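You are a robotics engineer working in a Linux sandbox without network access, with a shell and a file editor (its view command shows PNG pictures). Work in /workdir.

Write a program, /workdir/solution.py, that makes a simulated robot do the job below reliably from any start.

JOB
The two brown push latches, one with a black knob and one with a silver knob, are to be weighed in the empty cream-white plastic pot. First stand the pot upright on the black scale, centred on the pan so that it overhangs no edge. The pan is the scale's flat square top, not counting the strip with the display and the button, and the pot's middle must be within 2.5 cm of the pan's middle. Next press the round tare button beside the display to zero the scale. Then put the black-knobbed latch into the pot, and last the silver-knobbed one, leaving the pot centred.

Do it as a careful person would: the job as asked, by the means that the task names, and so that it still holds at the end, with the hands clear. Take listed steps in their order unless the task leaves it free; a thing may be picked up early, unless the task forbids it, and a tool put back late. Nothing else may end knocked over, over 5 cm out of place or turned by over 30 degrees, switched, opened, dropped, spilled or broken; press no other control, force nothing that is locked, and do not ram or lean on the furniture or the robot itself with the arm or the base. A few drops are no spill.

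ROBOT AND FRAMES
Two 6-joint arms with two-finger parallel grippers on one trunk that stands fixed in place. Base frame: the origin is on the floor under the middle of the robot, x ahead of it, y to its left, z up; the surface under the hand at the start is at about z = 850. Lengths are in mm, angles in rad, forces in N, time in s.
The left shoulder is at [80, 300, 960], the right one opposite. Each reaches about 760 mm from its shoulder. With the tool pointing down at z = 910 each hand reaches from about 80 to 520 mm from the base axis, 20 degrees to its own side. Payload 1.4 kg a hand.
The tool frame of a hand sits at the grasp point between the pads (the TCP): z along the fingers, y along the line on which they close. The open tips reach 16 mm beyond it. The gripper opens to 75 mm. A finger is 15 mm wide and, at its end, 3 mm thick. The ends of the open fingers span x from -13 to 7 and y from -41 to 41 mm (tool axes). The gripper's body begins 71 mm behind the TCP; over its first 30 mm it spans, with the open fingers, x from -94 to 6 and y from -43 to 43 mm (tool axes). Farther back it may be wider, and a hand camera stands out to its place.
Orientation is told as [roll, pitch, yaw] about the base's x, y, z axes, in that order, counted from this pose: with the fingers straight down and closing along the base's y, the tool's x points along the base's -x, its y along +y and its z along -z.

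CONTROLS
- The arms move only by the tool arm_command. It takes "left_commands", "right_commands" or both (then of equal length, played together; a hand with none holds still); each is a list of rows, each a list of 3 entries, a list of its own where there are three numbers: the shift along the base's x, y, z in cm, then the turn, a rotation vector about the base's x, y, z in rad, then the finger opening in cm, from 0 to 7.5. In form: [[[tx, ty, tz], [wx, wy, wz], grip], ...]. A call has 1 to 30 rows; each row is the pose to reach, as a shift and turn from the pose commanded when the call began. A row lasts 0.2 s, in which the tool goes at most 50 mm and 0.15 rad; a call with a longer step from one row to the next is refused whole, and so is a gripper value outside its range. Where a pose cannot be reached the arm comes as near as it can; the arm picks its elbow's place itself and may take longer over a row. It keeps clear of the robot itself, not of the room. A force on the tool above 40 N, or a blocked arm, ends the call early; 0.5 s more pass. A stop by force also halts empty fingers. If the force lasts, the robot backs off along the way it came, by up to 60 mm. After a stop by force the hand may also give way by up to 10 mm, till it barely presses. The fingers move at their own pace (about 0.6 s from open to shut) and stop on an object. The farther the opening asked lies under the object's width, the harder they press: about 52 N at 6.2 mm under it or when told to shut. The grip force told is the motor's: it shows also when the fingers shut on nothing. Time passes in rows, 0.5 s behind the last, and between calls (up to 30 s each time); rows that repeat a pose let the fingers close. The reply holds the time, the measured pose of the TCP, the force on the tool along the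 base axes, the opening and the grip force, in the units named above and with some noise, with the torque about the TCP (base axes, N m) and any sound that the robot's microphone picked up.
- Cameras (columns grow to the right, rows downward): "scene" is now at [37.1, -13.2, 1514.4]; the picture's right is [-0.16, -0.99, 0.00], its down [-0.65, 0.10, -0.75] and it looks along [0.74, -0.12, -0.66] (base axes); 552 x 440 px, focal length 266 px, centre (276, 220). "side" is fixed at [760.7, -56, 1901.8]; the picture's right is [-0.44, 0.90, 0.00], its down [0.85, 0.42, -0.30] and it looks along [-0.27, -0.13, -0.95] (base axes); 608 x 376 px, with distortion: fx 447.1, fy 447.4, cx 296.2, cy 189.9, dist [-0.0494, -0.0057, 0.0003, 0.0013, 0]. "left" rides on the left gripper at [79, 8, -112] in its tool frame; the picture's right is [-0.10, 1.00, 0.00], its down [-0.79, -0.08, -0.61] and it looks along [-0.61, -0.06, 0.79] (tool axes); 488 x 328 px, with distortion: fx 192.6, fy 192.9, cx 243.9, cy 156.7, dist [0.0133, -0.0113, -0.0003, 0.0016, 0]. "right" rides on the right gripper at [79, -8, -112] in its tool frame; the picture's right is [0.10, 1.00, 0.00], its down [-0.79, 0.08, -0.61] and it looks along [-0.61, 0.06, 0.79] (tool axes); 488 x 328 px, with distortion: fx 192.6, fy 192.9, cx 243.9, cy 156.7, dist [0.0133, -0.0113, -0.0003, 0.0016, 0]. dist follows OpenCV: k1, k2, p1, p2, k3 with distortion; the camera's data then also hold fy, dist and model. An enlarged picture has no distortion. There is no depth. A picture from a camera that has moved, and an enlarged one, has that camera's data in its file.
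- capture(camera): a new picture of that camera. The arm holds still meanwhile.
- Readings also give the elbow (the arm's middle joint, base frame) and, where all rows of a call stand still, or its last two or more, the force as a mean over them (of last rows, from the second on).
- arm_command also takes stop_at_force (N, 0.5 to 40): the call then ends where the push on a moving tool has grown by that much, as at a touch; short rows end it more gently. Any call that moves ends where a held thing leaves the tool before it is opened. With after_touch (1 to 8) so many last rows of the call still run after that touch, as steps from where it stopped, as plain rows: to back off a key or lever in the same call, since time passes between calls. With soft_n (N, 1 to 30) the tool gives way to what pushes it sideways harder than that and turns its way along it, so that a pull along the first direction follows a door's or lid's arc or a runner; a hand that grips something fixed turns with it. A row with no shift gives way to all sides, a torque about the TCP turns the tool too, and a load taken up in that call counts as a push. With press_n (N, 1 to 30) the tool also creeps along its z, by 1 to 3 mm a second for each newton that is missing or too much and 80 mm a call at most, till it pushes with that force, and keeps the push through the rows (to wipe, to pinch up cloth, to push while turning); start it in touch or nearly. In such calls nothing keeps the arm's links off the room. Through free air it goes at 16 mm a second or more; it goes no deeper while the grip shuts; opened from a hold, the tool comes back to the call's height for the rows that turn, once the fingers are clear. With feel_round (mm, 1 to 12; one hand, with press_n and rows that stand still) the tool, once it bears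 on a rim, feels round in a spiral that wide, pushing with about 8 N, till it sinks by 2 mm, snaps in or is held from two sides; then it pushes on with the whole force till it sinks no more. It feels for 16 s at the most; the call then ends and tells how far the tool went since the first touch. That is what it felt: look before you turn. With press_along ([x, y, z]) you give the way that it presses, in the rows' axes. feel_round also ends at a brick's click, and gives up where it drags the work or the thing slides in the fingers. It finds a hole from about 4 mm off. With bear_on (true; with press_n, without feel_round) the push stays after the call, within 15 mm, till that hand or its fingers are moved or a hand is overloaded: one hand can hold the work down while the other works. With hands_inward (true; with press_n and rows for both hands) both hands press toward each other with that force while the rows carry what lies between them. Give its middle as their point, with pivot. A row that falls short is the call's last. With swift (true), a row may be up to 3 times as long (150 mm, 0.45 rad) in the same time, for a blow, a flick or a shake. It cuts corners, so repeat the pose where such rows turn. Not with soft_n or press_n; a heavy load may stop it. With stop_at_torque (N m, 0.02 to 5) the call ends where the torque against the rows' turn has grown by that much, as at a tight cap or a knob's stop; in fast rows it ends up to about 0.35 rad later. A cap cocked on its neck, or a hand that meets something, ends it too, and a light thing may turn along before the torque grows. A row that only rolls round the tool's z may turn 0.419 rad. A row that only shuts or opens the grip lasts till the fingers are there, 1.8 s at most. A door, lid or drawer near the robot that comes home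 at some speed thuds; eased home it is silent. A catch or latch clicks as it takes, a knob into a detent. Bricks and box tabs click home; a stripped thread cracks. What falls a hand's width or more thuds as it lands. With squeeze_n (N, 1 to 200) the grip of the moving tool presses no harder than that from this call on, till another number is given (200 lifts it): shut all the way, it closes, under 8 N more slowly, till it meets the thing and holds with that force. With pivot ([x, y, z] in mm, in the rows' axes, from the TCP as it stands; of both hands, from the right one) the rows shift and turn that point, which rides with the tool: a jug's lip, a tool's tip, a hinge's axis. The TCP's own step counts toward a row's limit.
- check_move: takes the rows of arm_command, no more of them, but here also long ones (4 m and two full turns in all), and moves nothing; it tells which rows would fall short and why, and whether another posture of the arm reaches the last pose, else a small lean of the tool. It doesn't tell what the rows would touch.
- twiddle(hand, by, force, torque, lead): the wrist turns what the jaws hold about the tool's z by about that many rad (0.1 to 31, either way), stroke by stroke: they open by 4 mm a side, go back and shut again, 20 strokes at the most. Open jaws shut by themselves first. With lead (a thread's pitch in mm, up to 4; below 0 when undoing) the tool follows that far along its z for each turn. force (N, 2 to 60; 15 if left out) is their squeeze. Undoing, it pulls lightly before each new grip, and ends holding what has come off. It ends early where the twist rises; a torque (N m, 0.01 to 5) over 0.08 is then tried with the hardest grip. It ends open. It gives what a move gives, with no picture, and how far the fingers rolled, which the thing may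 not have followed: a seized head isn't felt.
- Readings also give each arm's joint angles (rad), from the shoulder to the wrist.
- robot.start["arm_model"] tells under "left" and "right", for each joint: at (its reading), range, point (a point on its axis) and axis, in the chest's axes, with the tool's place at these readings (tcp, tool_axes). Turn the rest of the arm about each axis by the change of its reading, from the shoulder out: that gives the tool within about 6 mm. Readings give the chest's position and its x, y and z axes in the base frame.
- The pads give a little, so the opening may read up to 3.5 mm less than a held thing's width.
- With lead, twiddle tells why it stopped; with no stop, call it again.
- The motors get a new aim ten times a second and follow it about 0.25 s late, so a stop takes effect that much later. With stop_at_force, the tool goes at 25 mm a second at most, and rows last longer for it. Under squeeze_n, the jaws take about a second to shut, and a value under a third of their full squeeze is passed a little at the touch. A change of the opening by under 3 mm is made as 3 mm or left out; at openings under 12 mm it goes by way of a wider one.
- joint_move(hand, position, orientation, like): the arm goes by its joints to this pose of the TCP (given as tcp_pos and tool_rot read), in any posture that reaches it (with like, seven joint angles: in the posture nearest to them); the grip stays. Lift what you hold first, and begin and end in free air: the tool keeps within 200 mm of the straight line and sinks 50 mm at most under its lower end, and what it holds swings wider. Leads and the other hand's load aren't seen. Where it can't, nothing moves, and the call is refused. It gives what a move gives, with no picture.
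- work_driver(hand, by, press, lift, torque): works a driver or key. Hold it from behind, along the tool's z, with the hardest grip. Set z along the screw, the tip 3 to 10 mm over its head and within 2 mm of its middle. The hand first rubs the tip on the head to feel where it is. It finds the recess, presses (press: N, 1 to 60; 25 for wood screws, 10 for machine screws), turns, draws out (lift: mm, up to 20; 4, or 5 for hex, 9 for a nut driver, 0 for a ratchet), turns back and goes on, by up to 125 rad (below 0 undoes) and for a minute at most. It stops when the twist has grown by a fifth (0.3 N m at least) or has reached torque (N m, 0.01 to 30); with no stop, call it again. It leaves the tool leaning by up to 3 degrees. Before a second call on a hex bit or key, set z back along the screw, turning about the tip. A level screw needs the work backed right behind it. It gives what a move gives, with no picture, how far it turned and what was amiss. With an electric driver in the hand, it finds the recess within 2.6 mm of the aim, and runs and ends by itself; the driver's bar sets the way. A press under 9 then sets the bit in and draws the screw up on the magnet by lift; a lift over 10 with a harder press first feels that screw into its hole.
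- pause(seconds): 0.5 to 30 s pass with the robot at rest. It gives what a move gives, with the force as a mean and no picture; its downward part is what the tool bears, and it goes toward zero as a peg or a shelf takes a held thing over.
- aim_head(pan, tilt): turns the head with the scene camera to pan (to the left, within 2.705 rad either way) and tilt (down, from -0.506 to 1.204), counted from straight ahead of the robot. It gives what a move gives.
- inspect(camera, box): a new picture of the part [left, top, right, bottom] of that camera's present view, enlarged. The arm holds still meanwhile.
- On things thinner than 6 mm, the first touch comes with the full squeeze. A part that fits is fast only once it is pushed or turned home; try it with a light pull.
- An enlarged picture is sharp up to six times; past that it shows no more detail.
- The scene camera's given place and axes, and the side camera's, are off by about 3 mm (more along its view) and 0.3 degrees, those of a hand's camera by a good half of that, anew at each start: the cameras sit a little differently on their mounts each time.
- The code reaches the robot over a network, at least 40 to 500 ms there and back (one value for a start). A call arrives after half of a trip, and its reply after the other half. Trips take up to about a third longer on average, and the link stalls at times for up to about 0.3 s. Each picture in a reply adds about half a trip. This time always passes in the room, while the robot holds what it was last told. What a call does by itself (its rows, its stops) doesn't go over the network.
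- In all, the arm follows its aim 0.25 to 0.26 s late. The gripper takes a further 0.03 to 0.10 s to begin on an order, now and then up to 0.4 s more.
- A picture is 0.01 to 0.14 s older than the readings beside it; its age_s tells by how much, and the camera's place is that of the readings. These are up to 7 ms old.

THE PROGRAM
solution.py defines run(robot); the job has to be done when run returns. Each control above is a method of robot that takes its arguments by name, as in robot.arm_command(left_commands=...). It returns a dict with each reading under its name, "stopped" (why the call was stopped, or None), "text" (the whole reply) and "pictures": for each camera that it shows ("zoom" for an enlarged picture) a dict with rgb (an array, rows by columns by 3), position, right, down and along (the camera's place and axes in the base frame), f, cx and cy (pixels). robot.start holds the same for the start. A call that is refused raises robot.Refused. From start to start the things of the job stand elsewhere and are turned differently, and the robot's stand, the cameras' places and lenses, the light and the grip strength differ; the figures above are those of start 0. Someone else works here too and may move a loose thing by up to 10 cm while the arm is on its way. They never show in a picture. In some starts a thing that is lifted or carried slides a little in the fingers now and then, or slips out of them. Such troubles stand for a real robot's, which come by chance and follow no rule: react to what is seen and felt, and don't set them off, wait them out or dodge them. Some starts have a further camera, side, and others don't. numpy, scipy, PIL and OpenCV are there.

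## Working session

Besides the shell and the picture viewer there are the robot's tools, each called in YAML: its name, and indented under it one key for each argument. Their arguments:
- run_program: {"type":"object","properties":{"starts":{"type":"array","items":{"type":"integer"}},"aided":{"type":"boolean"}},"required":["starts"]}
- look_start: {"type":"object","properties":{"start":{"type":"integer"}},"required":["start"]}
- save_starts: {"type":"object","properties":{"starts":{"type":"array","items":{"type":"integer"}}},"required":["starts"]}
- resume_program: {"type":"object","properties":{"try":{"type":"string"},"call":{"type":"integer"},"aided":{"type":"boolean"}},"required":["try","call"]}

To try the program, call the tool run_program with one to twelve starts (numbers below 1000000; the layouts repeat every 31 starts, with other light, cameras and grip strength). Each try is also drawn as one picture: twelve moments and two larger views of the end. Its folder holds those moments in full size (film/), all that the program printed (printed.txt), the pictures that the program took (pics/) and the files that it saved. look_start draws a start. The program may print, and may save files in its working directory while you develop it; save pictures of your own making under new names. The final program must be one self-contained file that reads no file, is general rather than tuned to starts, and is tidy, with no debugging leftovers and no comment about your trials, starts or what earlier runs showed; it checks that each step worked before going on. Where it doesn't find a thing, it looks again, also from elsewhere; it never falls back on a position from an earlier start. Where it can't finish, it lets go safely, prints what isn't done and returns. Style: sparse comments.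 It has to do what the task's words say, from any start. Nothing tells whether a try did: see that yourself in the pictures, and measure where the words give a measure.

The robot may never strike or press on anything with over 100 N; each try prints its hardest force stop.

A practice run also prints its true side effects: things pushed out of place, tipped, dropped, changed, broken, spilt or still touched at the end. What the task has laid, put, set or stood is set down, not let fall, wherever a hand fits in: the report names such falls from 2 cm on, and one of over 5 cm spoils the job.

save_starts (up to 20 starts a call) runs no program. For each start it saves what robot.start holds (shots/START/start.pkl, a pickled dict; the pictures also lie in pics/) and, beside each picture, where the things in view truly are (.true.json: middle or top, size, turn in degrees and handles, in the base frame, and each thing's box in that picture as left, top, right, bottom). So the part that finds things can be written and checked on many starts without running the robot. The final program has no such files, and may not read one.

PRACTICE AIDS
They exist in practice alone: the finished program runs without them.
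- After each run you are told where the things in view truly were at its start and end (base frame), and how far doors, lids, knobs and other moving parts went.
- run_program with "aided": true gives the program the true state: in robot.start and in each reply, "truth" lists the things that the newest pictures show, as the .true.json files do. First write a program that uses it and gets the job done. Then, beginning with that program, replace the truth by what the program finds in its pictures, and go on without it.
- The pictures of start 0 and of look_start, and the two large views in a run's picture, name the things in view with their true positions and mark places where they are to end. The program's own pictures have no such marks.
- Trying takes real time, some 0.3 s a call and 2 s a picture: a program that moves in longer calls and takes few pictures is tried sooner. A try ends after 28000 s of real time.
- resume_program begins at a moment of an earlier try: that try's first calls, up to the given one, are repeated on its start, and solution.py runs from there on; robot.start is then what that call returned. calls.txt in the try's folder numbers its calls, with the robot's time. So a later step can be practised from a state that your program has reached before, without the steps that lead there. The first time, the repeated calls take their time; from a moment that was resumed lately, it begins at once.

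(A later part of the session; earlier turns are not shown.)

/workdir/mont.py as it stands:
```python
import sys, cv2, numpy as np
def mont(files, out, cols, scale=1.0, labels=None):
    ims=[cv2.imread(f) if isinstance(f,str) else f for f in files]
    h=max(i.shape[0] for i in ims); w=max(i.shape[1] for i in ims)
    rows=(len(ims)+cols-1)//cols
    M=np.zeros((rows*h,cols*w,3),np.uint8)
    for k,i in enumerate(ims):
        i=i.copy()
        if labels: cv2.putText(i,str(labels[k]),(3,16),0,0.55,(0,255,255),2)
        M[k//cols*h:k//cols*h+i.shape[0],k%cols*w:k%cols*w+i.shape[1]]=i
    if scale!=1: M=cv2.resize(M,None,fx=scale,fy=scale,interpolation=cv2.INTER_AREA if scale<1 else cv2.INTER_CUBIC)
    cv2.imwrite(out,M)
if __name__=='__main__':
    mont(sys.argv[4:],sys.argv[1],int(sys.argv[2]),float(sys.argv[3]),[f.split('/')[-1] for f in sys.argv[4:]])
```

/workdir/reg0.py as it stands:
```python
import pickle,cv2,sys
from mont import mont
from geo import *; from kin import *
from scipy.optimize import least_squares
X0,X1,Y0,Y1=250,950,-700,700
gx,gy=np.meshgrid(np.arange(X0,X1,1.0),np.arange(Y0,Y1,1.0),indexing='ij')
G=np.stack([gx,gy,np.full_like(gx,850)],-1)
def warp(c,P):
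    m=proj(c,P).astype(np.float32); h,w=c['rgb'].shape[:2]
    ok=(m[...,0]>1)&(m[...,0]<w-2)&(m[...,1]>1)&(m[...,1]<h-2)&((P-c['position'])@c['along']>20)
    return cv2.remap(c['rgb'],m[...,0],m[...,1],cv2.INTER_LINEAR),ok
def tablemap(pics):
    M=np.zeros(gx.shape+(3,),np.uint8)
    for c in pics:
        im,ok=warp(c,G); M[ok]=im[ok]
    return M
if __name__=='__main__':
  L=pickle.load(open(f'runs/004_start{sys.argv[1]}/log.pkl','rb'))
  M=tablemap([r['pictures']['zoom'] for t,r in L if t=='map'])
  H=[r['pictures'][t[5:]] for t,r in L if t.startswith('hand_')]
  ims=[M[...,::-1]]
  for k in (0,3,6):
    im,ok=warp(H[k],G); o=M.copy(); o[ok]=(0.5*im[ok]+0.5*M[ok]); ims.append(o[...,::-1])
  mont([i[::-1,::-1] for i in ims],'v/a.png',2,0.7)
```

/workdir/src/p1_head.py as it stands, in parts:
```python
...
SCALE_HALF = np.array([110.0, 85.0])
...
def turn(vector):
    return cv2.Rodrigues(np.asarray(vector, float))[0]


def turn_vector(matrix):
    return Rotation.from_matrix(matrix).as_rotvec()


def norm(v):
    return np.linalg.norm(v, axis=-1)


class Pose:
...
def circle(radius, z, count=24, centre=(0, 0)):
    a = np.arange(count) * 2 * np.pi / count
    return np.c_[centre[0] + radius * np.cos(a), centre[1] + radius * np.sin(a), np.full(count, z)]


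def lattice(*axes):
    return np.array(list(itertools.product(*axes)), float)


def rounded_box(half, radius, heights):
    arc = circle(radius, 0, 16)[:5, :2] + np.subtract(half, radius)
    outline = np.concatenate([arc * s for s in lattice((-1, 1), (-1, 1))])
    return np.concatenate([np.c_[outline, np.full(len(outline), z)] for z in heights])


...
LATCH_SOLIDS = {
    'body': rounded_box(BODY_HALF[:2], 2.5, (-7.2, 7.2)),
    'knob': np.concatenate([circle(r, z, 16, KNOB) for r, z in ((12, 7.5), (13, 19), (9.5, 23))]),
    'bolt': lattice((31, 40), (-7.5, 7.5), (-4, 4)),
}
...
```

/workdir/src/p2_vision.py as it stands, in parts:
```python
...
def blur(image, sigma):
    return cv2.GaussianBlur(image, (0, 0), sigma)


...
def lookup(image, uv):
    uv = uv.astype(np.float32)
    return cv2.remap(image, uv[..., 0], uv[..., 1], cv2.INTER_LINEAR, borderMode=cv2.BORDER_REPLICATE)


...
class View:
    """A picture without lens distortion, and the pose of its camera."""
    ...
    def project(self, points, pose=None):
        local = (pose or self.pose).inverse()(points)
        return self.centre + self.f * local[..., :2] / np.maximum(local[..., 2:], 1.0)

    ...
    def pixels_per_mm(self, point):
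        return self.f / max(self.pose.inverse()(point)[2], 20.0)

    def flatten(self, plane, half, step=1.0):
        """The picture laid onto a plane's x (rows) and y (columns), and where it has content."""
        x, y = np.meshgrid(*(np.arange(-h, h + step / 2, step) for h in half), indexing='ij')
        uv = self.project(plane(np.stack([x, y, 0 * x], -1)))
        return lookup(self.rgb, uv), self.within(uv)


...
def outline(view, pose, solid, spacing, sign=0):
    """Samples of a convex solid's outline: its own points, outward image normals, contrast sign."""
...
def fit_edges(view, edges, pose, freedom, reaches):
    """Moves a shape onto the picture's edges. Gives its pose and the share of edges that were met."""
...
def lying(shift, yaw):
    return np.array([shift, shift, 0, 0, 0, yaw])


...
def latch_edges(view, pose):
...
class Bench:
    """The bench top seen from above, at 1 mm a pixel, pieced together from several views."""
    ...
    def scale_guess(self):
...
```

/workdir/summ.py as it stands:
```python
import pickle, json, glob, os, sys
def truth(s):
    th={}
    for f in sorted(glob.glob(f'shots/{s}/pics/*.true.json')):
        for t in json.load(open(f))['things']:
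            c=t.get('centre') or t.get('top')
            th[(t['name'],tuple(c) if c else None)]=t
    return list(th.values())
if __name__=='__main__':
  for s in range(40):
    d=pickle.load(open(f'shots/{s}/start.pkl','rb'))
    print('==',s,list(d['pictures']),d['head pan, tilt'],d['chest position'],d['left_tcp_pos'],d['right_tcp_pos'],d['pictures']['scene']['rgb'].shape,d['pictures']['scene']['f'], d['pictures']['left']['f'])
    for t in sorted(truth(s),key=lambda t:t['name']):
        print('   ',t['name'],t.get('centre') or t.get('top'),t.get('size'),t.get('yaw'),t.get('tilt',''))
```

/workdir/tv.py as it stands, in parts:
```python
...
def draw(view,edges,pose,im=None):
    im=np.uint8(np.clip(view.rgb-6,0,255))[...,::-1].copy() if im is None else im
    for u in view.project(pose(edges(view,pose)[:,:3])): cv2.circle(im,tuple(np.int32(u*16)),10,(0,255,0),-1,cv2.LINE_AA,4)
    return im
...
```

```bash
cd /workdir; cat reg1.py; python -c "
from summ import truth
import json
for t in truth(2): print(t)
"; cat shots/2/pics/000_scene.true.json | head -c 2500
```

```text
import pickle,cv2,sys,time
from reg0 import *
def moved(c,x,piv):
    R=rv(x[3:]); o=dict(c); o['position']=piv+R@(c['position']-piv)+x[:3]
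    for k in('right','down','along'): o[k]=R@c[k]
    return o
def undist(c):
    h,w=c['rgb'].shape[:2]; K=np.array([[c['f'],0,c['cx']],[0,c['fy'],c['cy']],[0,0,1]])
    o=dict(c); o['rgb']=cv2.undistort(c['rgb'],K,c['dist']); o.pop('dist'); return o
def band(g,ok,s1,s2):
    w=ok.astype(np.float32); B=lambda a,s:cv2.GaussianBlur(a,(0,0),s)
    return (B(g*w,s1)/(B(w,s1)+1e-3)-B(g*w,s2)/(B(w,s2)+1e-3))*w
def wood(rgb):
    f=cv2.GaussianBlur(rgb.astype(np.float32),(0,0),1)+1; r,g,b=f[...,0],f[...,1],f[...,2]
    return (r/b>1.4)&(r/b<3.2)&(r>70)&(r/g<1.6)
def register(c,M,Mok,piv,dbg=None):
    c=undist(c); h,w=c['rgb'].shape[:2]
    uv=np.stack(np.meshgrid(np.arange(w),np.arange(h)),-1).astype(np.float32)
    g=np.log(c['rgb'].astype(np.float32).mean(-1)+10); ok=cv2.morphologyEx(wood(c['rgb']).astype(np.uint8),cv2.MORPH_CLOSE,np.ones((7,7)));ok=cv2.erode(ok,np.ones((5,5)))>0
    Mg=np.log(M.astype(np.float32).mean(-1)+10); x=np.zeros(6)
    for rad,hw,s1,s2 in((22,22,1.5,6),(8,18,1.2,5),(4,14,1,4),(3,14,1,4)):
        cc=moved(c,x,piv); r=ray(cc,uv); t=(850-cc['position'][2])/np.minimum(r[...,2],-1e-3); P=cc['position']+r*t[...,None]
        mx,my=(P[...,1]-Y0).astype(np.float32),(P[...,0]-X0).astype(np.float32)
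        V=cv2.remap(Mg,mx,my,cv2.INTER_LINEAR); Vok=(cv2.remap(Mok.astype(np.uint8),mx,my,cv2.INTER_NEAREST)>0)&(t<450)&(r[...,2]<-0.2)
        a=band(g,ok,s1,s2); b=cv2.copyMakeBorder(band(V,Vok,s1,s2),rad,rad,rad,rad,0); pts=[];obs=[];Ws=[]
        for v in range(hw,h-hw,12):
            for u in range(hw,w-hw,12):
                sl=np.s_[v-hw:v+hw+1,u-hw:u+hw+1]
                if (ok[sl]&Vok[sl]).mean()<0.75: continue
                m=cv2.matchTemplate(b[v-hw:v+hw+1+2*rad,u-hw:u+hw+1+2*rad],a[sl],cv2.TM_CCOEFF_NORMED)
                j,i=np.unravel_index(m.argmax(),m.shape)
                if m[j,i]<0.5 or min(i,j)==0 or max(i,j)==2*rad: continue
                Hs=-np.array([[m[j,i+1]-2*m[j,i]+m[j,i-1],(m[j+1,i+1]+m[j-1,i-1]-m[j+1,i-1]-m[j-1,i+1])/4],[0,m[j+1,i]-2*m[j,i]+m[j-1,i]]]); Hs[1,0]=Hs[0,1]
                if np.linalg.eigvalsh(Hs)[0]<1e-3: continue
                d=np.linalg.solve(Hs,[(m[j,i+1]-m[j,i-1])/2,(m[j+1,i]-m[j-1,i])/2])
                if np.abs(d).max()>1.5: continue
                pts.append(onz(cc,np.array([u+i-rad+d[0],v+j-rad+d[1]]),850)); obs.append([u,v]); Ws.append(np.linalg.cholesky(Hs/0.1).T)
        if len(pts)<8: return x,0,0
        pts,obs,Ws=map(np.array,(pts,obs,Ws))
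        f=lambda x:np.r_[np.einsum('nij,nj->ni',Ws,proj(moved(c,x,piv),pts)-obs).ravel(),x[:3]/20,x[3:]/0.2]
        for sc in(rad/3,0.5): x=least_squares(f,x,loss='cauchy',f_scale=sc,x_scale=[1,1,1,.01,.01,.01]).x
        e=np.linalg.norm(f(x)[:-6].reshape(-1,2),axis=1)
    if dbg is not None: dbg+= [np.uint8(np.clip(128+a*1500,0,255)),np.uint8(np.clip(128+b[rad:-rad,rad:-rad]*1500,0,255))]
    return x,(e<0.7).sum(),len(e)
if __name__=='__main__':
 np.set_printoptions(suppress=True,linewidth=200)
 for s in sys.argv[1:]:
  L=pickle.load(open(f'runs/004_start{s}/log.pkl','rb'))
  M=tablemap([r['pictures']['zoom'] for t,r in L if t=='map']); Mok=cv2.erode(cv2.morphologyEx(wood(M).astype(np.uint8),cv2.MORPH_CLOSE,np.ones((9,9))),np.ones((7,7)))>0
  dbg=[]
  for t,r in L:
    if t in('go','start'): prev=r
    for h in(['left','right'] if t=='start' else [t[5:]] if t.startswith('hand_') else []):
        t0=time.time(); p=np.array(prev[h+'_tcp_pos']); x,n,N=register(r['pictures'][h],M,Mok,p,dbg); R=rpy2R(prev[h+'_tool_rot'])
        print(s,h,p.round(),'d',x[:3].round(1),'rot',np.degrees(x[3:]).round(1),'tool',(R.T@x[:3]).round(1),np.degrees(R.T@x[3:]).round(1),n,N,'%.1fs'%(time.time()-t0))
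 mont([cv2.cvtColor(d,cv2.COLOR_GRAY2BGR) for d in dbg[2:]],'v/a.png',4)
{'name': 'plastic pot', 'centre': [629.0, -21.0, 900.0], 'size': [98.0, 96.0, 100.0], 'yaw': 33.0, 'tilt': 0, 'foot_top_z': [850.0, 950.0], 'box': [356, 168, 404, 217]}
{'name': 'parts scale pan', 'top': [588.0, -190.0, 868.0], 'size': [146.0, 140.0], 'yaw': -90.0}
{'name': 'parts scale tare button', 'centre': [484.0, -245.0, 869.0], 'handles': [[484.0, -245.0, 871.0]], 'moves': 'slides', 'axis': [0.0, 0.0, -1.0], 'now': -0.0, 'shut_open': [0.0, 2.0], 'box': [264, 192, 270, 199]}
{'name': 'push latch', 'centre': [440.0, -386.0, 865.0], 'size': [62.0, 34.0, 30.0], 'yaw': 8.0, 'tilt': 0, 'foot_top_z': [850.0, 880.0], 'box': [196, 198, 222, 226]}
{'name': 'push latch', 'centre': [676.0, -508.0, 865.0], 'size': [62.0, 34.0, 30.0], 'yaw': 124.0, 'tilt': 0, 'foot_top_z': [850.0, 880.0], 'box': [200, 306, 225, 340]}
{'name': 'parts scale', 'centre': [570.0, -190.0, 859.0], 'size': [170.0, 220.0, 18.0], 'yaw': -90.0, 'tilt': 0, 'foot_top_z': [850.0, 868.0], 'box': [258, 162, 356, 268]}
{'name': 'charging socket', 'centre': [740.0, -340.0, 875.0], 'size': [38.0, 38.0, 50.0], 'yaw': 0.0, 'tilt': 0, 'foot_top_z': [850.0, 900.0], 'box': [281, 300, 297, 317]}
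{'name': 'van curtain', 'centre': [580.0, 649.0, 851.0], 'corners': [[734.0, 849.0, 851.0], [417.0, 859.0, 851.0], [417.0, 455.0, 851.0], [735.0, 447.0, 851.0]], 'top_z': 854.0, 'own_corners': [[417.0, 859.0, 851.0], [417.0, 455.0, 851.0], [735.0, 447.0, 851.0], [734.0, 849.0, 851.0]], 'lies_open': 1.0, 'box': [486, -9, 614, 141]}
{"time_s": 0.0, "things": [{"name": "plastic pot", "centre": [629.0, -21.0, 900.0], "size": [98.0, 96.0, 100.0], "yaw": 33.0, "tilt": 0, "foot_top_z": [850.0, 950.0], "box": [159, 218, 199, 263]}, {"name": "parts scale pan", "top": [588.0, -190.0, 868.0], "size": [146.0, 140.0], "yaw": -90.0}, {"name": "parts scale tare button", "centre": [484.0, -245.0, 869.0], "handles": [[484.0, -245.0, 871.0]], "moves": "slides", "axis": [0.0, 0.0, -1.0], "now": -0.0, "shut_open": [0.0, 2.0]}, {"name": "push latch", "centre": [440.0, -386.0, 865.0], "size": [62.0, 34.0, 30.0], "yaw": 8.0, "tilt": 0, "foot_top_z": [850.0, 880.0], "box": [313, 245, 323, 258]}, {"name": "push latch", "centre": [676.0, -508.0, 865.0], "size": [62.0, 34.0, 30.0], "yaw": 124.0, "tilt": 0, "foot_top_z": [850.0, 880.0]}, {"name": "parts scale", "centre": [570.0, -190.0, 859.0], "size": [170.0, 220.0, 18.0], "yaw": -90.0, "tilt": 0, "foot_top_z": [850.0, 868.0], "box": [206, 214, 276, 276]}, {"name": "charging socket", "centre": [740.0, -340.0, 875.0], "size": [38.0, 38.0, 50.0], "yaw": 0.0, "tilt": 0, "foot_top_z": [850.0, 900.0], "box": [255, 190, 264, 204]}, {"name": "van curtain", "centre": [580.0, 649.0, 851.0], "corners": [[734.0, 849.0, 851.0], [417.0, 859.0, 851.0], [417.0, 455.0, 851.0], [735.0, 447.0, 851.0]], "top_z": 854.0, "own_corners": [[417.0, 859.0, 851.0], [417.0, 455.0, 851.0], [735.0, 447.0, 851.0], [734.0, 849.0, 851.0]], "lies_open": 1.0}]}
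```

View /workdir/start0/pics/000_scene.png

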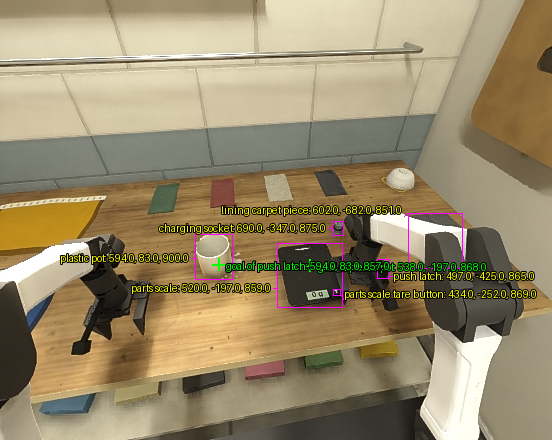

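```bash
cd /workdir; cat > t1.py <<'E'
from tv import *
ims=[]
for s in [2,7,16,23,25,28]:
    L=pickle.load(open(f'runs/006_start{s}/log.pkl','rb')); T=truth(s); g=lambda n:[t for t in T if t['name']==n]
    V=lambda tag:[View(r['pictures']['zoom']) for t,r in L if t==tag]
    for t in g('push latch'):
        v=min(V('push latch'),key=lambda v:norm(v.project(np.array(t['centre']))-[276,220]))
        im=np.uint8(np.clip(v.rgb-6,0,255))[...,::-1].copy()
        c=v.project(np.array(t['centre'])).astype(int)
        im=cv2.resize(im[c[1]-60:c[1]+60,c[0]-75:c[0]+75],None,fx=2.4,fy=2.4,interpolation=cv2.INTER_CUBIC)
        im=np.uint8(255*(im/255.)**0.6)
        ims.append(im)
        print(s,t['centre'],t['yaw'],v.pose.p, v.pixels_per_mm(np.array(t['centre'])))
mont(ims,'v/a.png',4)
E
python t1.py
```

```text
2 [440.0, -386.0, 865.0] 8.0 [  29.2   -7.6 1500.2] 1.9947844038275802
2 [676.0, -508.0, 865.0] 124.0 [  29.2   -7.6 1500.2] 1.6644044401598461
7 [464.0, -407.0, 865.0] -86.0 [  29.8   -7.5 1499.4] 1.6524113729698113
7 [706.0, -548.0, 865.0] -25.0 [  29.8   -7.5 1499.4] 1.3637173376774228
16 [420.0, -272.0, 865.0] -52.0 [  29.1   -7.4 1500. ] 1.6463937422073738
16 [615.0, -381.0, 865.0] 124.0 [  29.1   -7.4 1500. ] 1.396538416808635
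23 [558.0, -230.0, 865.0] -27.0 [  29.1   -7.5 1499.9] 1.8829269594385802
23 [700.0, -398.0, 865.0] -9.0 [  29.1   -7.5 1499.9] 1.6856463168776632
25 [535.0, -167.0, 865.0] -89.0 [  29.2   -7.4 1500.1] 1.5455878491432544
25 [580.0, -249.0, 865.0] -106.0 [  29.2   -7.4 1500.1] 1.4860139099910363
28 [512.0, -248.0, 865.0] -72.0 [  29.1   -7.5 1499.9] 1.7830880959683704
28 [687.0, -337.0, 865.0] -127.0 [  29.1   -7.5 1499.9] 1.5642233154586032
```

View /workdir/v/a.png

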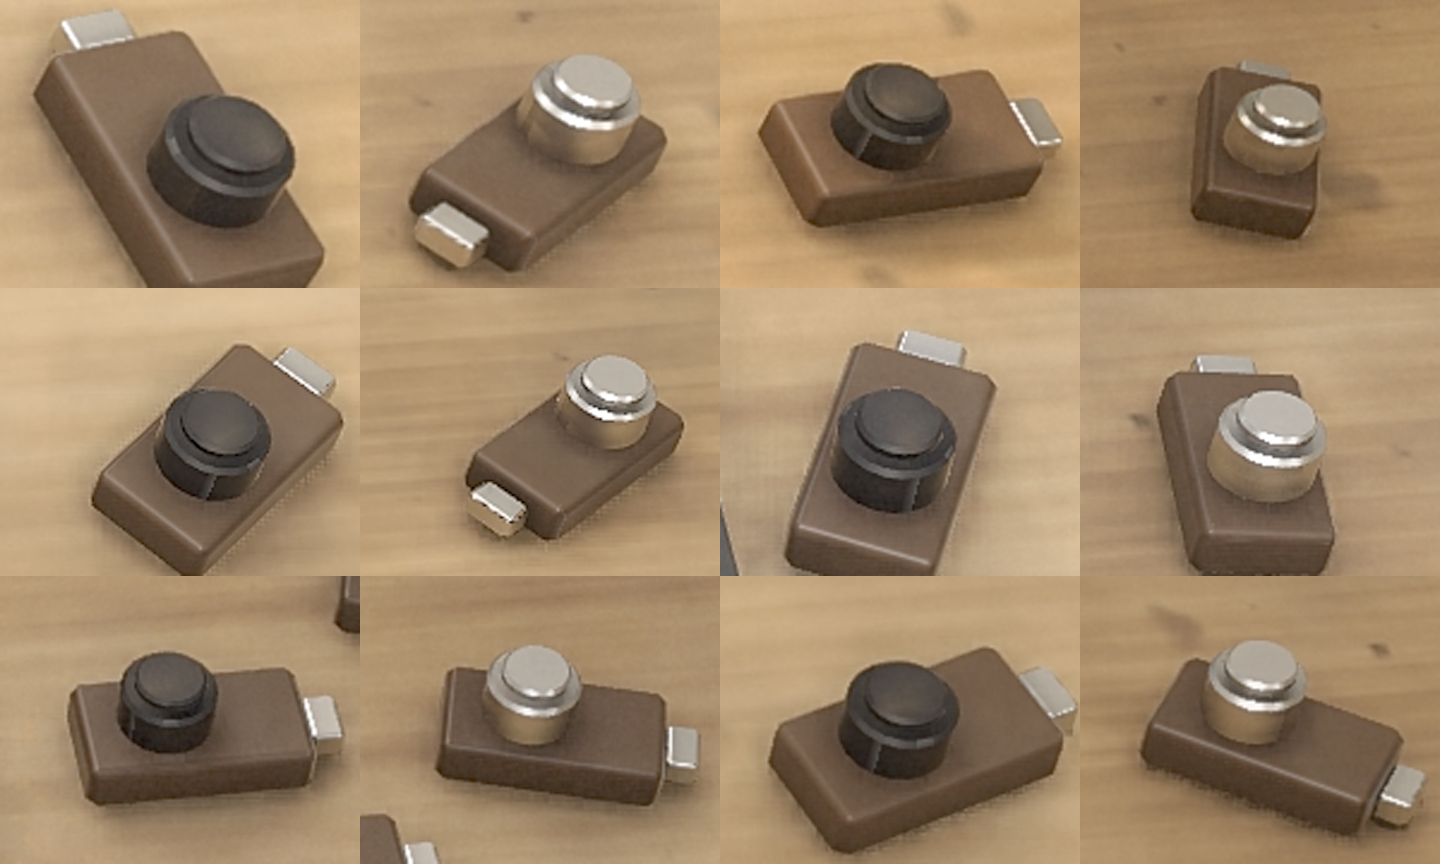

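```bash
cd /workdir; cat > t2.py <<'E'
from tv import *
import tv
D=[]
for s in [2,4,7,15,16,20,22,23,25,27,28,29]:
    L=pickle.load(open(f'runs/006_start{s}/log.pkl','rb')); T=truth(s); g=lambda n:[t for t in T if t['name']==n]
    V=lambda tag:[View(r['pictures']['zoom']) for t,r in L if t==tag]
    for t in g('push latch'):
        v=min(V('push latch'),key=lambda v:norm(v.project(np.array(t['centre']))-[276,220]))
        D.append((s,v,np.array(t['centre']),np.radians(t['yaw'])))
s,v,c,yaw=D[0]
P=Pose(c,turn(Z*yaw)); o=outline(v,P,LATCH_SOLIDS['body'],2); print('outward',np.mean(((v.project(P(o[:,:3]))-v.project(c))*o[:,3:5]).sum(1)>0))
def setm(m):
    hx,hy,h,ch,kx,kr,kz,cr,cz,bx,by,b0,b1=m
    LATCH_SOLIDS['body']=np.concatenate([lattice((-a,a),(-b,b),(z,h-z)) for a,b,z in((hx,hy-ch,ch),(hx-ch,hy,ch),(hx-ch,hy-ch,0))])
    LATCH_SOLIDS['knob']=np.concatenate([circle(r,z,16,(kx,0)) for r,z in((kr,h),(kr,kz),(cr,cz))])
    LATCH_SOLIDS['bolt']=lattice((hx,bx),(-by,by),(b0,b1))
m=np.array([31,17,14,1.5,-7,13,24,9,30,39,7,3,10.])
from scipy.optimize import minimize
def score(v,G,P):
    S=latch_edges(v,P); uv=v.project(P(S[:,:3])); n=S[:,3:5]
    a,b=lookup(G,(uv-n*0.9)[None])[0],lookup(G,(uv+n*0.9)[None])[0]
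    return np.minimum(norm(a-b),0.8).mean()
Gs=[np.log(blur(v.rgb,0.7)) for s,v,c,y in D]
setm(m); X_=[]
for (s,v,c,yaw),G in zip(D,Gs):
    b=max(((score(v,G,Pose([c[0]+dx,c[1]+dy,850],turn(Z*yaw))),dx,dy) for dx in np.arange(-12,12.1,1.5) for dy in np.arange(-12,12.1,1.5)))
    X_.append(np.array([b[1],b[2],0.]))
PP=lambda c,yaw,x:Pose([c[0]+x[0],c[1]+x[1],850],turn(Z*(yaw+x[2]/30)))
for it in range(3):
    for k,((s,v,c,yaw),G) in enumerate(zip(D,Gs)):
        X_[k]=minimize(lambda x:-score(v,G,PP(c,yaw,x)),X_[k],method='Nelder-Mead',options=dict(initial_simplex=X_[k]+np.r_[np.zeros((1,3)),np.eye(3)],maxfev=60)).x
    for j in range(len(m)):
        r=[]
        for d in(-1.5,-1,-.5,-.25,0,.25,.5,1,1.5):
            mm=m.copy(); mm[j]+=d; setm(mm); r.append((sum(score(v,G,PP(c,yaw,x)) for (s,v,c,yaw),G,x in zip(D,Gs,X_)),d))
        m[j]+=max(r)[1]; setm(m)
    print(m,max(r)[0]/24)
print(np.array(X_).reshape(-1,6))
ims=[]
for (s,v,c,yaw),x in list(zip(D,X_))[:12]:
    im=np.uint8(np.clip(v.rgb-6,0,255))[...,::-1].copy(); u=v.project(c).astype(int)
    im=cv2.resize(im[u[1]-60:u[1]+60,u[0]-75:u[0]+75],None,fx=2.4,fy=2.4,interpolation=cv2.INTER_CUBIC)
    P=PP(c,yaw,x)
    for w in v.project(P(latch_edges(v,P)[:,:3])): cv2.circle(im,tuple(np.int32(((w-u+[75,60]+.5)*2.4-.5)*16)),14,(0,255,0),-1,cv2.LINE_AA,4)
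    ims.append(im)
mont(ims,'v/a.png',4)
E
time python t2.py
```

```text
outward 1.0
[30.8 16.8 14.   1.8 -7.  12.8 25.5 10.5 30.  39.5  7.   3.  10.5] 0.51444954
[30.8 16.8 14.   1.8 -7.  12.5 27.  10.5 30.5 39.5  7.   2.8 10.5] 0.55802613
[30.8 16.8 14.   1.8 -7.2 12.5 27.5 10.5 30.5 39.5  7.   2.8 10.5] 0.5634245
[[ -1.1  -1.5   0.1  -0.8  -1.4   0. ]
 [  7.   -2.8  -0.3   6.6  -3.5   0.1]
 [  5.4  -4.    0.1   6.1  -4.2  -0.2]
 [ -2.3   3.3   0.2   5.7  -2.9   0.4]
 [ -3.1 -10.   -0.4  -1.3 -11.8  -0.1]
 [  2.1   0.6   0.3   3.2   0.8   0.2]
 [  0.7  -2.8   0.1  -0.9  -2.3  -0.5]
 [ -3.1   2.2   0.2  -5.3   3.7  -0.3]
 [  1.9  -2.9  -0.3   2.5  -4.1  -0.7]
 [  3.5   2.8  -0.    4.    3.1  -0.3]
 [ -1.7  -3.8   0.4  -1.2  -3.9   0.9]
 [ -2.2   0.7  -0.3  -1.8  -0.1   0. ]]
real	0m14.063s
user	0m13.912s
sys	0m0.302s
```

View /workdir/v/a.png

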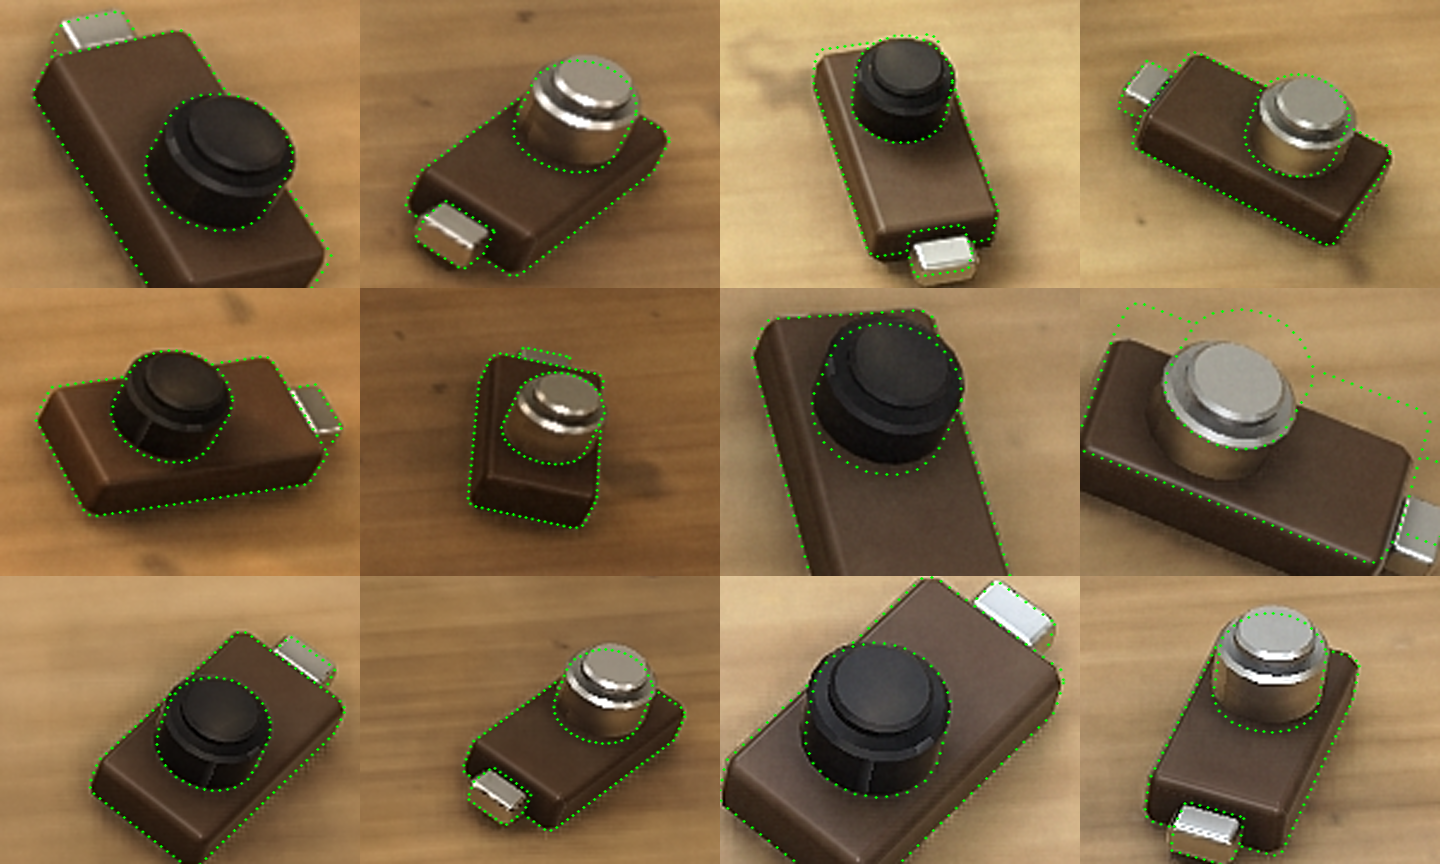

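```bash
cd /workdir; sed -i 's/m=np.array(\[31,17,14,1.5,-7,13,24,9,30,39,7,3,10.\])/m=np.array([31,17,14,1.8,-8,13,28.5,8.5,33,39.5,7,3,10.5])/' t2.py; python t2.py; cp v/a.png v/b.png
cat > t3.py <<'E'
from tv import *
ims=[]
for s in [2,4,7,15,16,20,22,23,25,27,28,29]:
    L=pickle.load(open(f'runs/006_start{s}/log.pkl','rb')); T=truth(s); g=lambda n:[t for t in T if t['name']==n]
    V=lambda tag:[View(r['pictures']['zoom']) for t,r in L if t==tag]
    t=g('parts scale')[0]; c=np.array(t['centre']); P=Pose([c[0],c[1],850],turn(Z*np.radians(t['yaw']+90)))
    v=min(V('map'),key=lambda v:norm(v.project(c)-[276,220]))
    B=Bench(V('map')); G=B.scale_guess()
    im=draw(v,scale_edges,G); u=v.project(c).astype(int)
    im=np.pad(im,((200,200),(200,200),(0,0)))[u[1]+200-125:u[1]+200+125,u[0]+200-125:u[0]+200+125]
    ims.append(im); print(s,G.p-P.p,np.degrees(turn_vector(G.R)),t['yaw'])
mont(ims,'v/a.png',4,1.4)
E
python t3.py
```

```text
outward 1.0
[30.8 16.8 14.2  2.  -8.  12.5 28.8  9.  33.  39.8  7.   3.  10.2] 0.55912465
[30.8 16.8 14.5  2.3 -8.  12.2 28.8  9.  33.  39.8  7.   2.8 10.2] 0.5905699
[30.8 16.8 14.8  2.3 -8.  12.2 29.   9.  33.  39.8  7.   2.8 10.2] 0.59777683
[[ -1.   -1.1  -0.1  -0.8  -1.5  -0.1]
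 [  4.7  -2.8  -0.1   6.2  -3.5  -0.5]
 [  5.2  -4.    0.1   5.8  -3.9  -0.2]
 [ -2.1   3.3  -0.2  -2.4   3.2  -0.1]
 [ -3.2 -10.1  -0.4  -1.3 -12.1  -0.2]
 [  2.    0.6   0.3   3.4   0.7   0.3]
 [  0.6  -2.7   0.2  -0.8  -2.3  -0.6]
 [ -3.    2.2   0.3  -5.6   4.   -0.2]
 [  1.6  -3.2  -0.1   2.1  -4.1  -0.5]
 [  3.4   2.6   0.1   4.2   3.2  -0.2]
 [ -1.9  -4.2   0.2  -1.4  -3.5   1.3]
 [ -2.3   0.5  -0.3  -2.    0.1  -0.1]]
2 [ 2. -4.  0.] [0. 0. 0.] -90.0
4 [11.  2.  0.] [0. 0. 0.] -90.0
7 [ 6. -3.  0.] [0. 0. 0.] -90.0
15 [-1.  2.  0.] [0. 0. 0.] -90.0
16 [  0. -10.   0.] [0. 0. 0.] -90.0
20 [6. 6. 0.] [0. 0. 0.] -90.0
22 [ 4. -6.  0.] [0. 0. 0.] -90.0
23 [-2.  1.  0.] [0. 0. 0.] -90.0
25 [ 6. -1.  0.] [0. 0. 0.] -90.0Traceback (most recent call last):
  File "/workdir/t3.py", line 6, in <module>
    t=g('parts scale')[0]; c=np.array(t['centre']); P=Pose([c[0],c[1],850],turn(Z*np.radians(t['yaw']+90)))
      ~~~~~~~~~~~~~~~~^^^
IndexError: list index out of range
```

View /workdir/v/a.png

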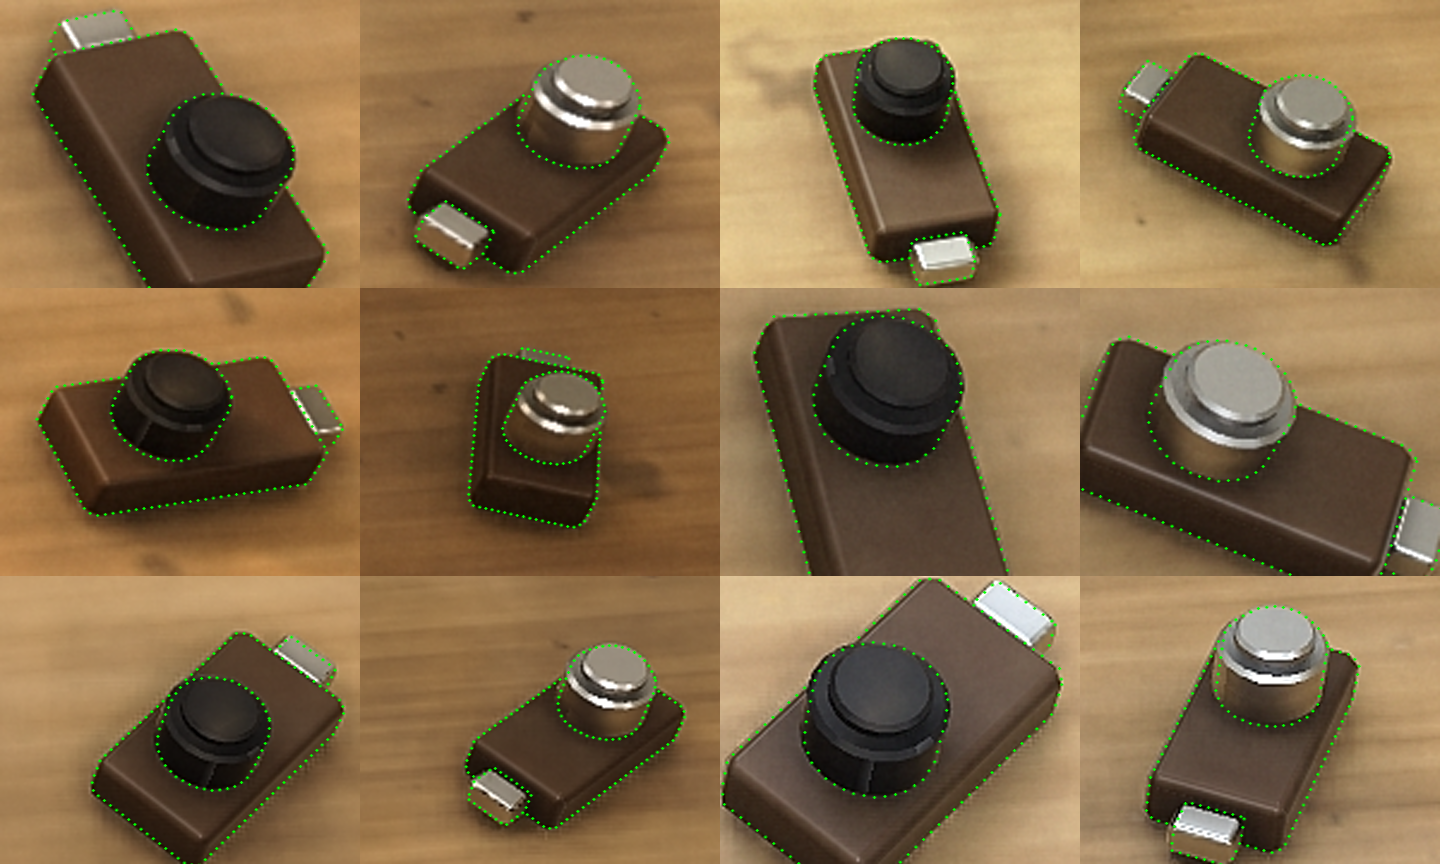

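```bash
cd /workdir
cat > t3.py <<'E'
from tv import *
ims=[]
for s in [2,4,7,15,16,20,22,23,25,27,28,29]:
    L=pickle.load(open(f'runs/006_start{s}/log.pkl','rb')); T=truth(s); g=lambda n:[t for t in T if t['name']==n]
    V=lambda tag:[View(r['pictures']['zoom']) for t,r in L if t==tag]
    t=g('parts scale pan')[0]; c=np.array(t['top'])-[18,0,0]; P=Pose([c[0],c[1],850],turn(Z*np.radians(t['yaw']+90)))
    v=min(V('map'),key=lambda v:norm(v.project(c)-[276,220]))
    B=Bench(V('map')); G=B.scale_guess(); G,met=fit_edges(v,scale_edges,G,lying(10,0.1),(8,5,3,2))
    im=draw(v,scale_edges,G); u=v.project(c).astype(int)
    im=np.pad(im,((200,200),(200,200),(0,0)))[u[1]+200-125:u[1]+200+125,u[0]+200-125:u[0]+200+125]
    ims.append(im); print(s,G.p-P.p,np.degrees(turn_vector(G.R)),met)
mont(ims,'v/a.png',4,1.4)
E
python t3.py
```

```text
2 [-0.9 -0.3 -0. ] [ 0.  -0.  -0.1] 0.7426470588235294
4 [14.4 -2.  -0. ] [ 0.  -0.   0.2] 0.6623225190887486
7 [ 2.7 -3.3 -0. ] [ 0.   0.  -0.4] 0.7021172631751088
15 [ 6.2  2.  -0. ] [ 0.   0.  -0.3] 0.5071456813061914
16 [ 5.8 -8.   0. ] [-0.   0.  -0.2] 0.7399241131777964
20 [12.5  1.9 -0. ] [-0.   0.   0.1] 0.7186107273455019
22 [10.7 -4.5 -0. ] [ 0.   0.  -0.4] 0.5756839470586915
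23 [-2.5  1.6 -0. ] [ 0.   0.  -0.6] 0.48148148148148145
25 [11.2 -2.2 -0. ] [0.  0.  0.1] 0.6481673563796061
27 [12.8  5.7 -0. ] [-0.   0.  -0.5] 0.6170124367208165
28 [-4.  -2.4 -0. ] [0.  0.  0.3] 0.6946564885496184
29 [-2.5  0.7 -0. ] [-0.  0. -0.] 0.9521161134665211
```

View /workdir/v/a.png

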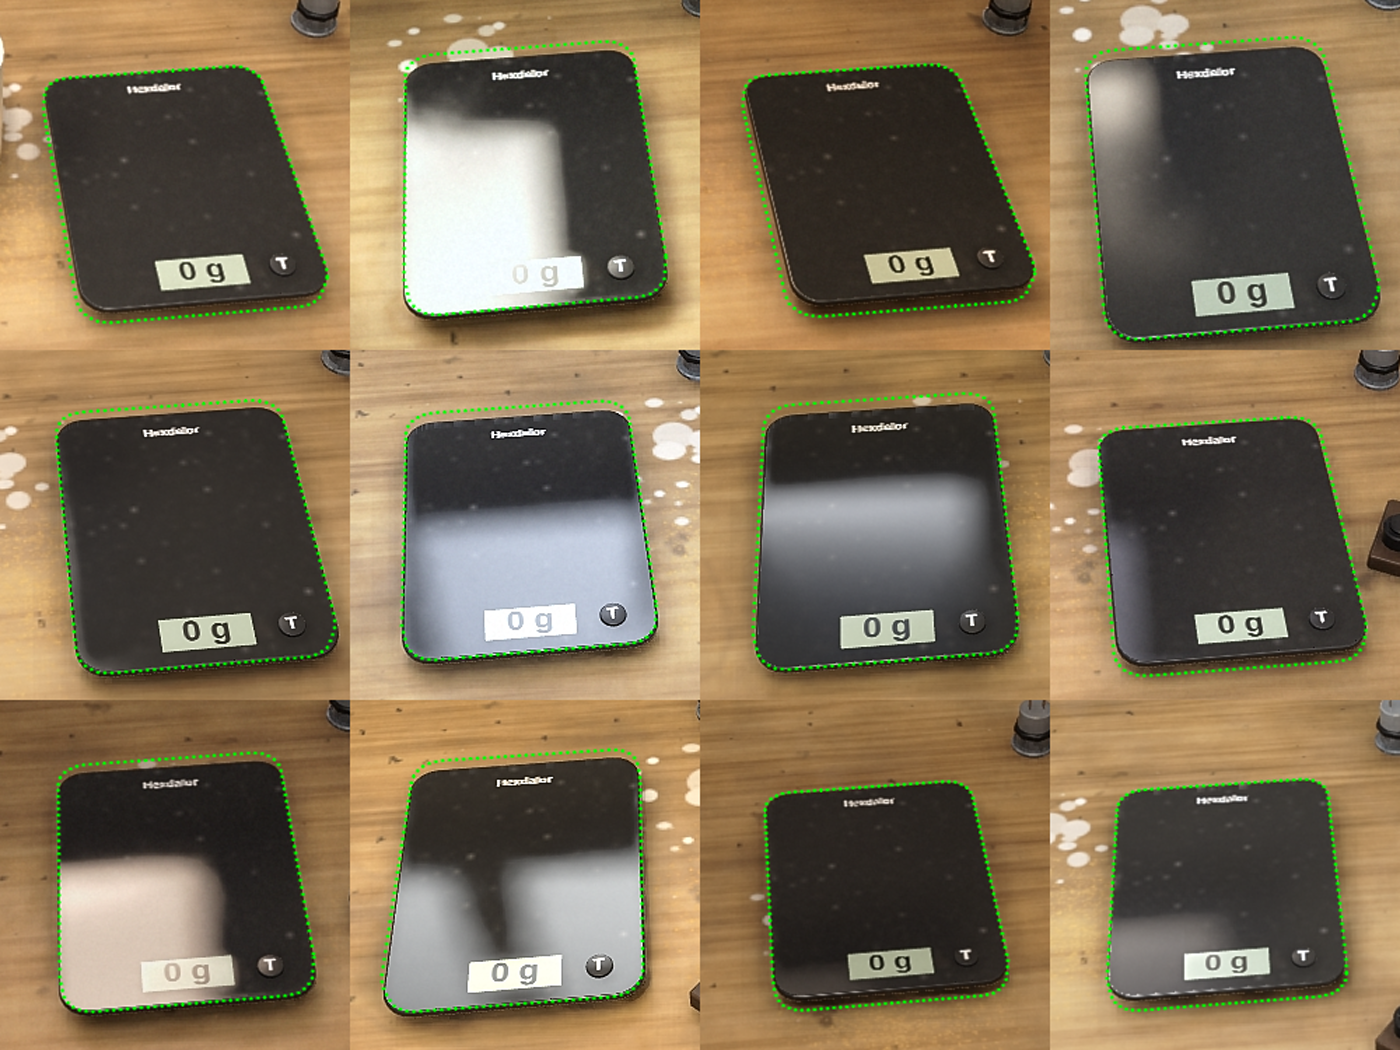

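```bash
cd /workdir; cat > t3.py <<'E'
from tv import *
import tv
ims=[]; D=[]
for s in [2,4,7,15,16,20,22,23,25,27,28,29]:
    L=pickle.load(open(f'runs/006_start{s}/log.pkl','rb')); T=truth(s); g=lambda n:[t for t in T if t['name']==n]
    V=lambda tag:[View(r['pictures']['zoom']) for t,r in L if t==tag]
    t=g('parts scale pan')[0]; c=np.array(t['top'])-[18,0,0]; P=Pose([c[0],c[1],850],turn(Z*np.radians(t['yaw']+90)))
    v=min(V('map'),key=lambda v:norm(v.project(c)-[276,220]))
    B=Bench(V('map')); G=B.scale_guess(); D.append((s,v,G,P))
for z0 in (17,14,11,8):
  for rad in (16,20,24):
    tv.SCALE_SOLID=rounded_box(SCALE_HALF,rad,(z0,17.5))
    R=[fit_edges(v,scale_edges,G,lying(10,0.1),(8,5,3,2)) for s,v,G,P in D]
    print(z0,rad,np.mean([r[1] for r in R]).round(2),np.array([(r[0].p-d[3].p)[0] for r,d in zip(R,D)]))
tv.SCALE_SOLID=rounded_box(SCALE_HALF,20,(15,17.5))
for s,v,G,P in D:
    G,met=fit_edges(v,scale_edges,G,lying(10,0.1),(8,5,3,2))
    im,_=v.flatten(G@Pose([-80,0,18],turn(Z*np.pi)),(40,95),0.4); im=np.uint8(np.clip(im-6,0,255))[...,::-1].copy()
    for x in range(-120,-39,10): cv2.line(im,(0,int((-40-x)/.4)),(8 if x%20 else 16,int((-40-x)/.4)),(0,255,255))
    cv2.circle(im,(int((95+55)/.4),int(46/.4)),int(9/.4),(0,255,0)); cv2.rectangle(im,(int((95-31.5)/.4),int(33/.4)),(int((95+31.5)/.4),int(59/.4)),(0,255,0))
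    ims.append(im)
mont(ims,'v/a.png',3)
E
python t3.py
```

```text
17 16 0.72 [-0.7  5.1  4.7 -1.4 -2.5  2.4  2.3 -2.   2.   3.1 -3.9 -2.5]
17 20 0.79 [-0.7  5.1  4.6 -0.9 -2.5  2.4  2.2 -2.   2.   3.3 -4.  -2.5]
17 24 0.77 [-0.7  5.2  4.4 -1.  -2.5  2.5  2.1 -2.2  2.1  3.1 -4.1 -2.6]
14 16 0.6 [ 1.4  7.   6.8  0.7 -0.9  4.6  4.1  0.1  3.5  5.1 -1.3  0.2]
14 20 0.62 [ 1.4  6.7  6.7  0.6 -1.   4.7  4.1  0.   3.2  5.2 -1.4  0.2]
14 24 0.64 [ 1.2  6.6  6.6  0.6 -1.   4.4  3.9 -0.1  3.2  4.9 -1.6 -0.1]
11 16 0.58 [3.5 9.1 8.8 2.2 1.  6.7 6.1 2.2 6.  7.4 1.1 2.7]
11 20 0.58 [3.4 8.8 8.7 2.2 0.9 6.8 6.  2.1 5.7 7.4 1.1 2.7]
11 24 0.59 [ 3.4  8.6  8.6  2.1  0.9  6.6  5.9  2.   5.5  7.  -6.4  2.4]
8 16 0.64 [ 5.6 11.  11.3  3.8  2.7  9.7  8.   4.3  8.  10.1 -5.6 -4.8]
8 20 0.64 [ 5.5 10.8 11.1  3.7  2.7  9.7  7.8  4.3  8.   9.5 -5.6 -4.7]
8 24 0.61 [ 5.4 10.5 11.   3.6  2.6  9.   7.8  4.2  7.9  9.  -5.6  5. ]
```

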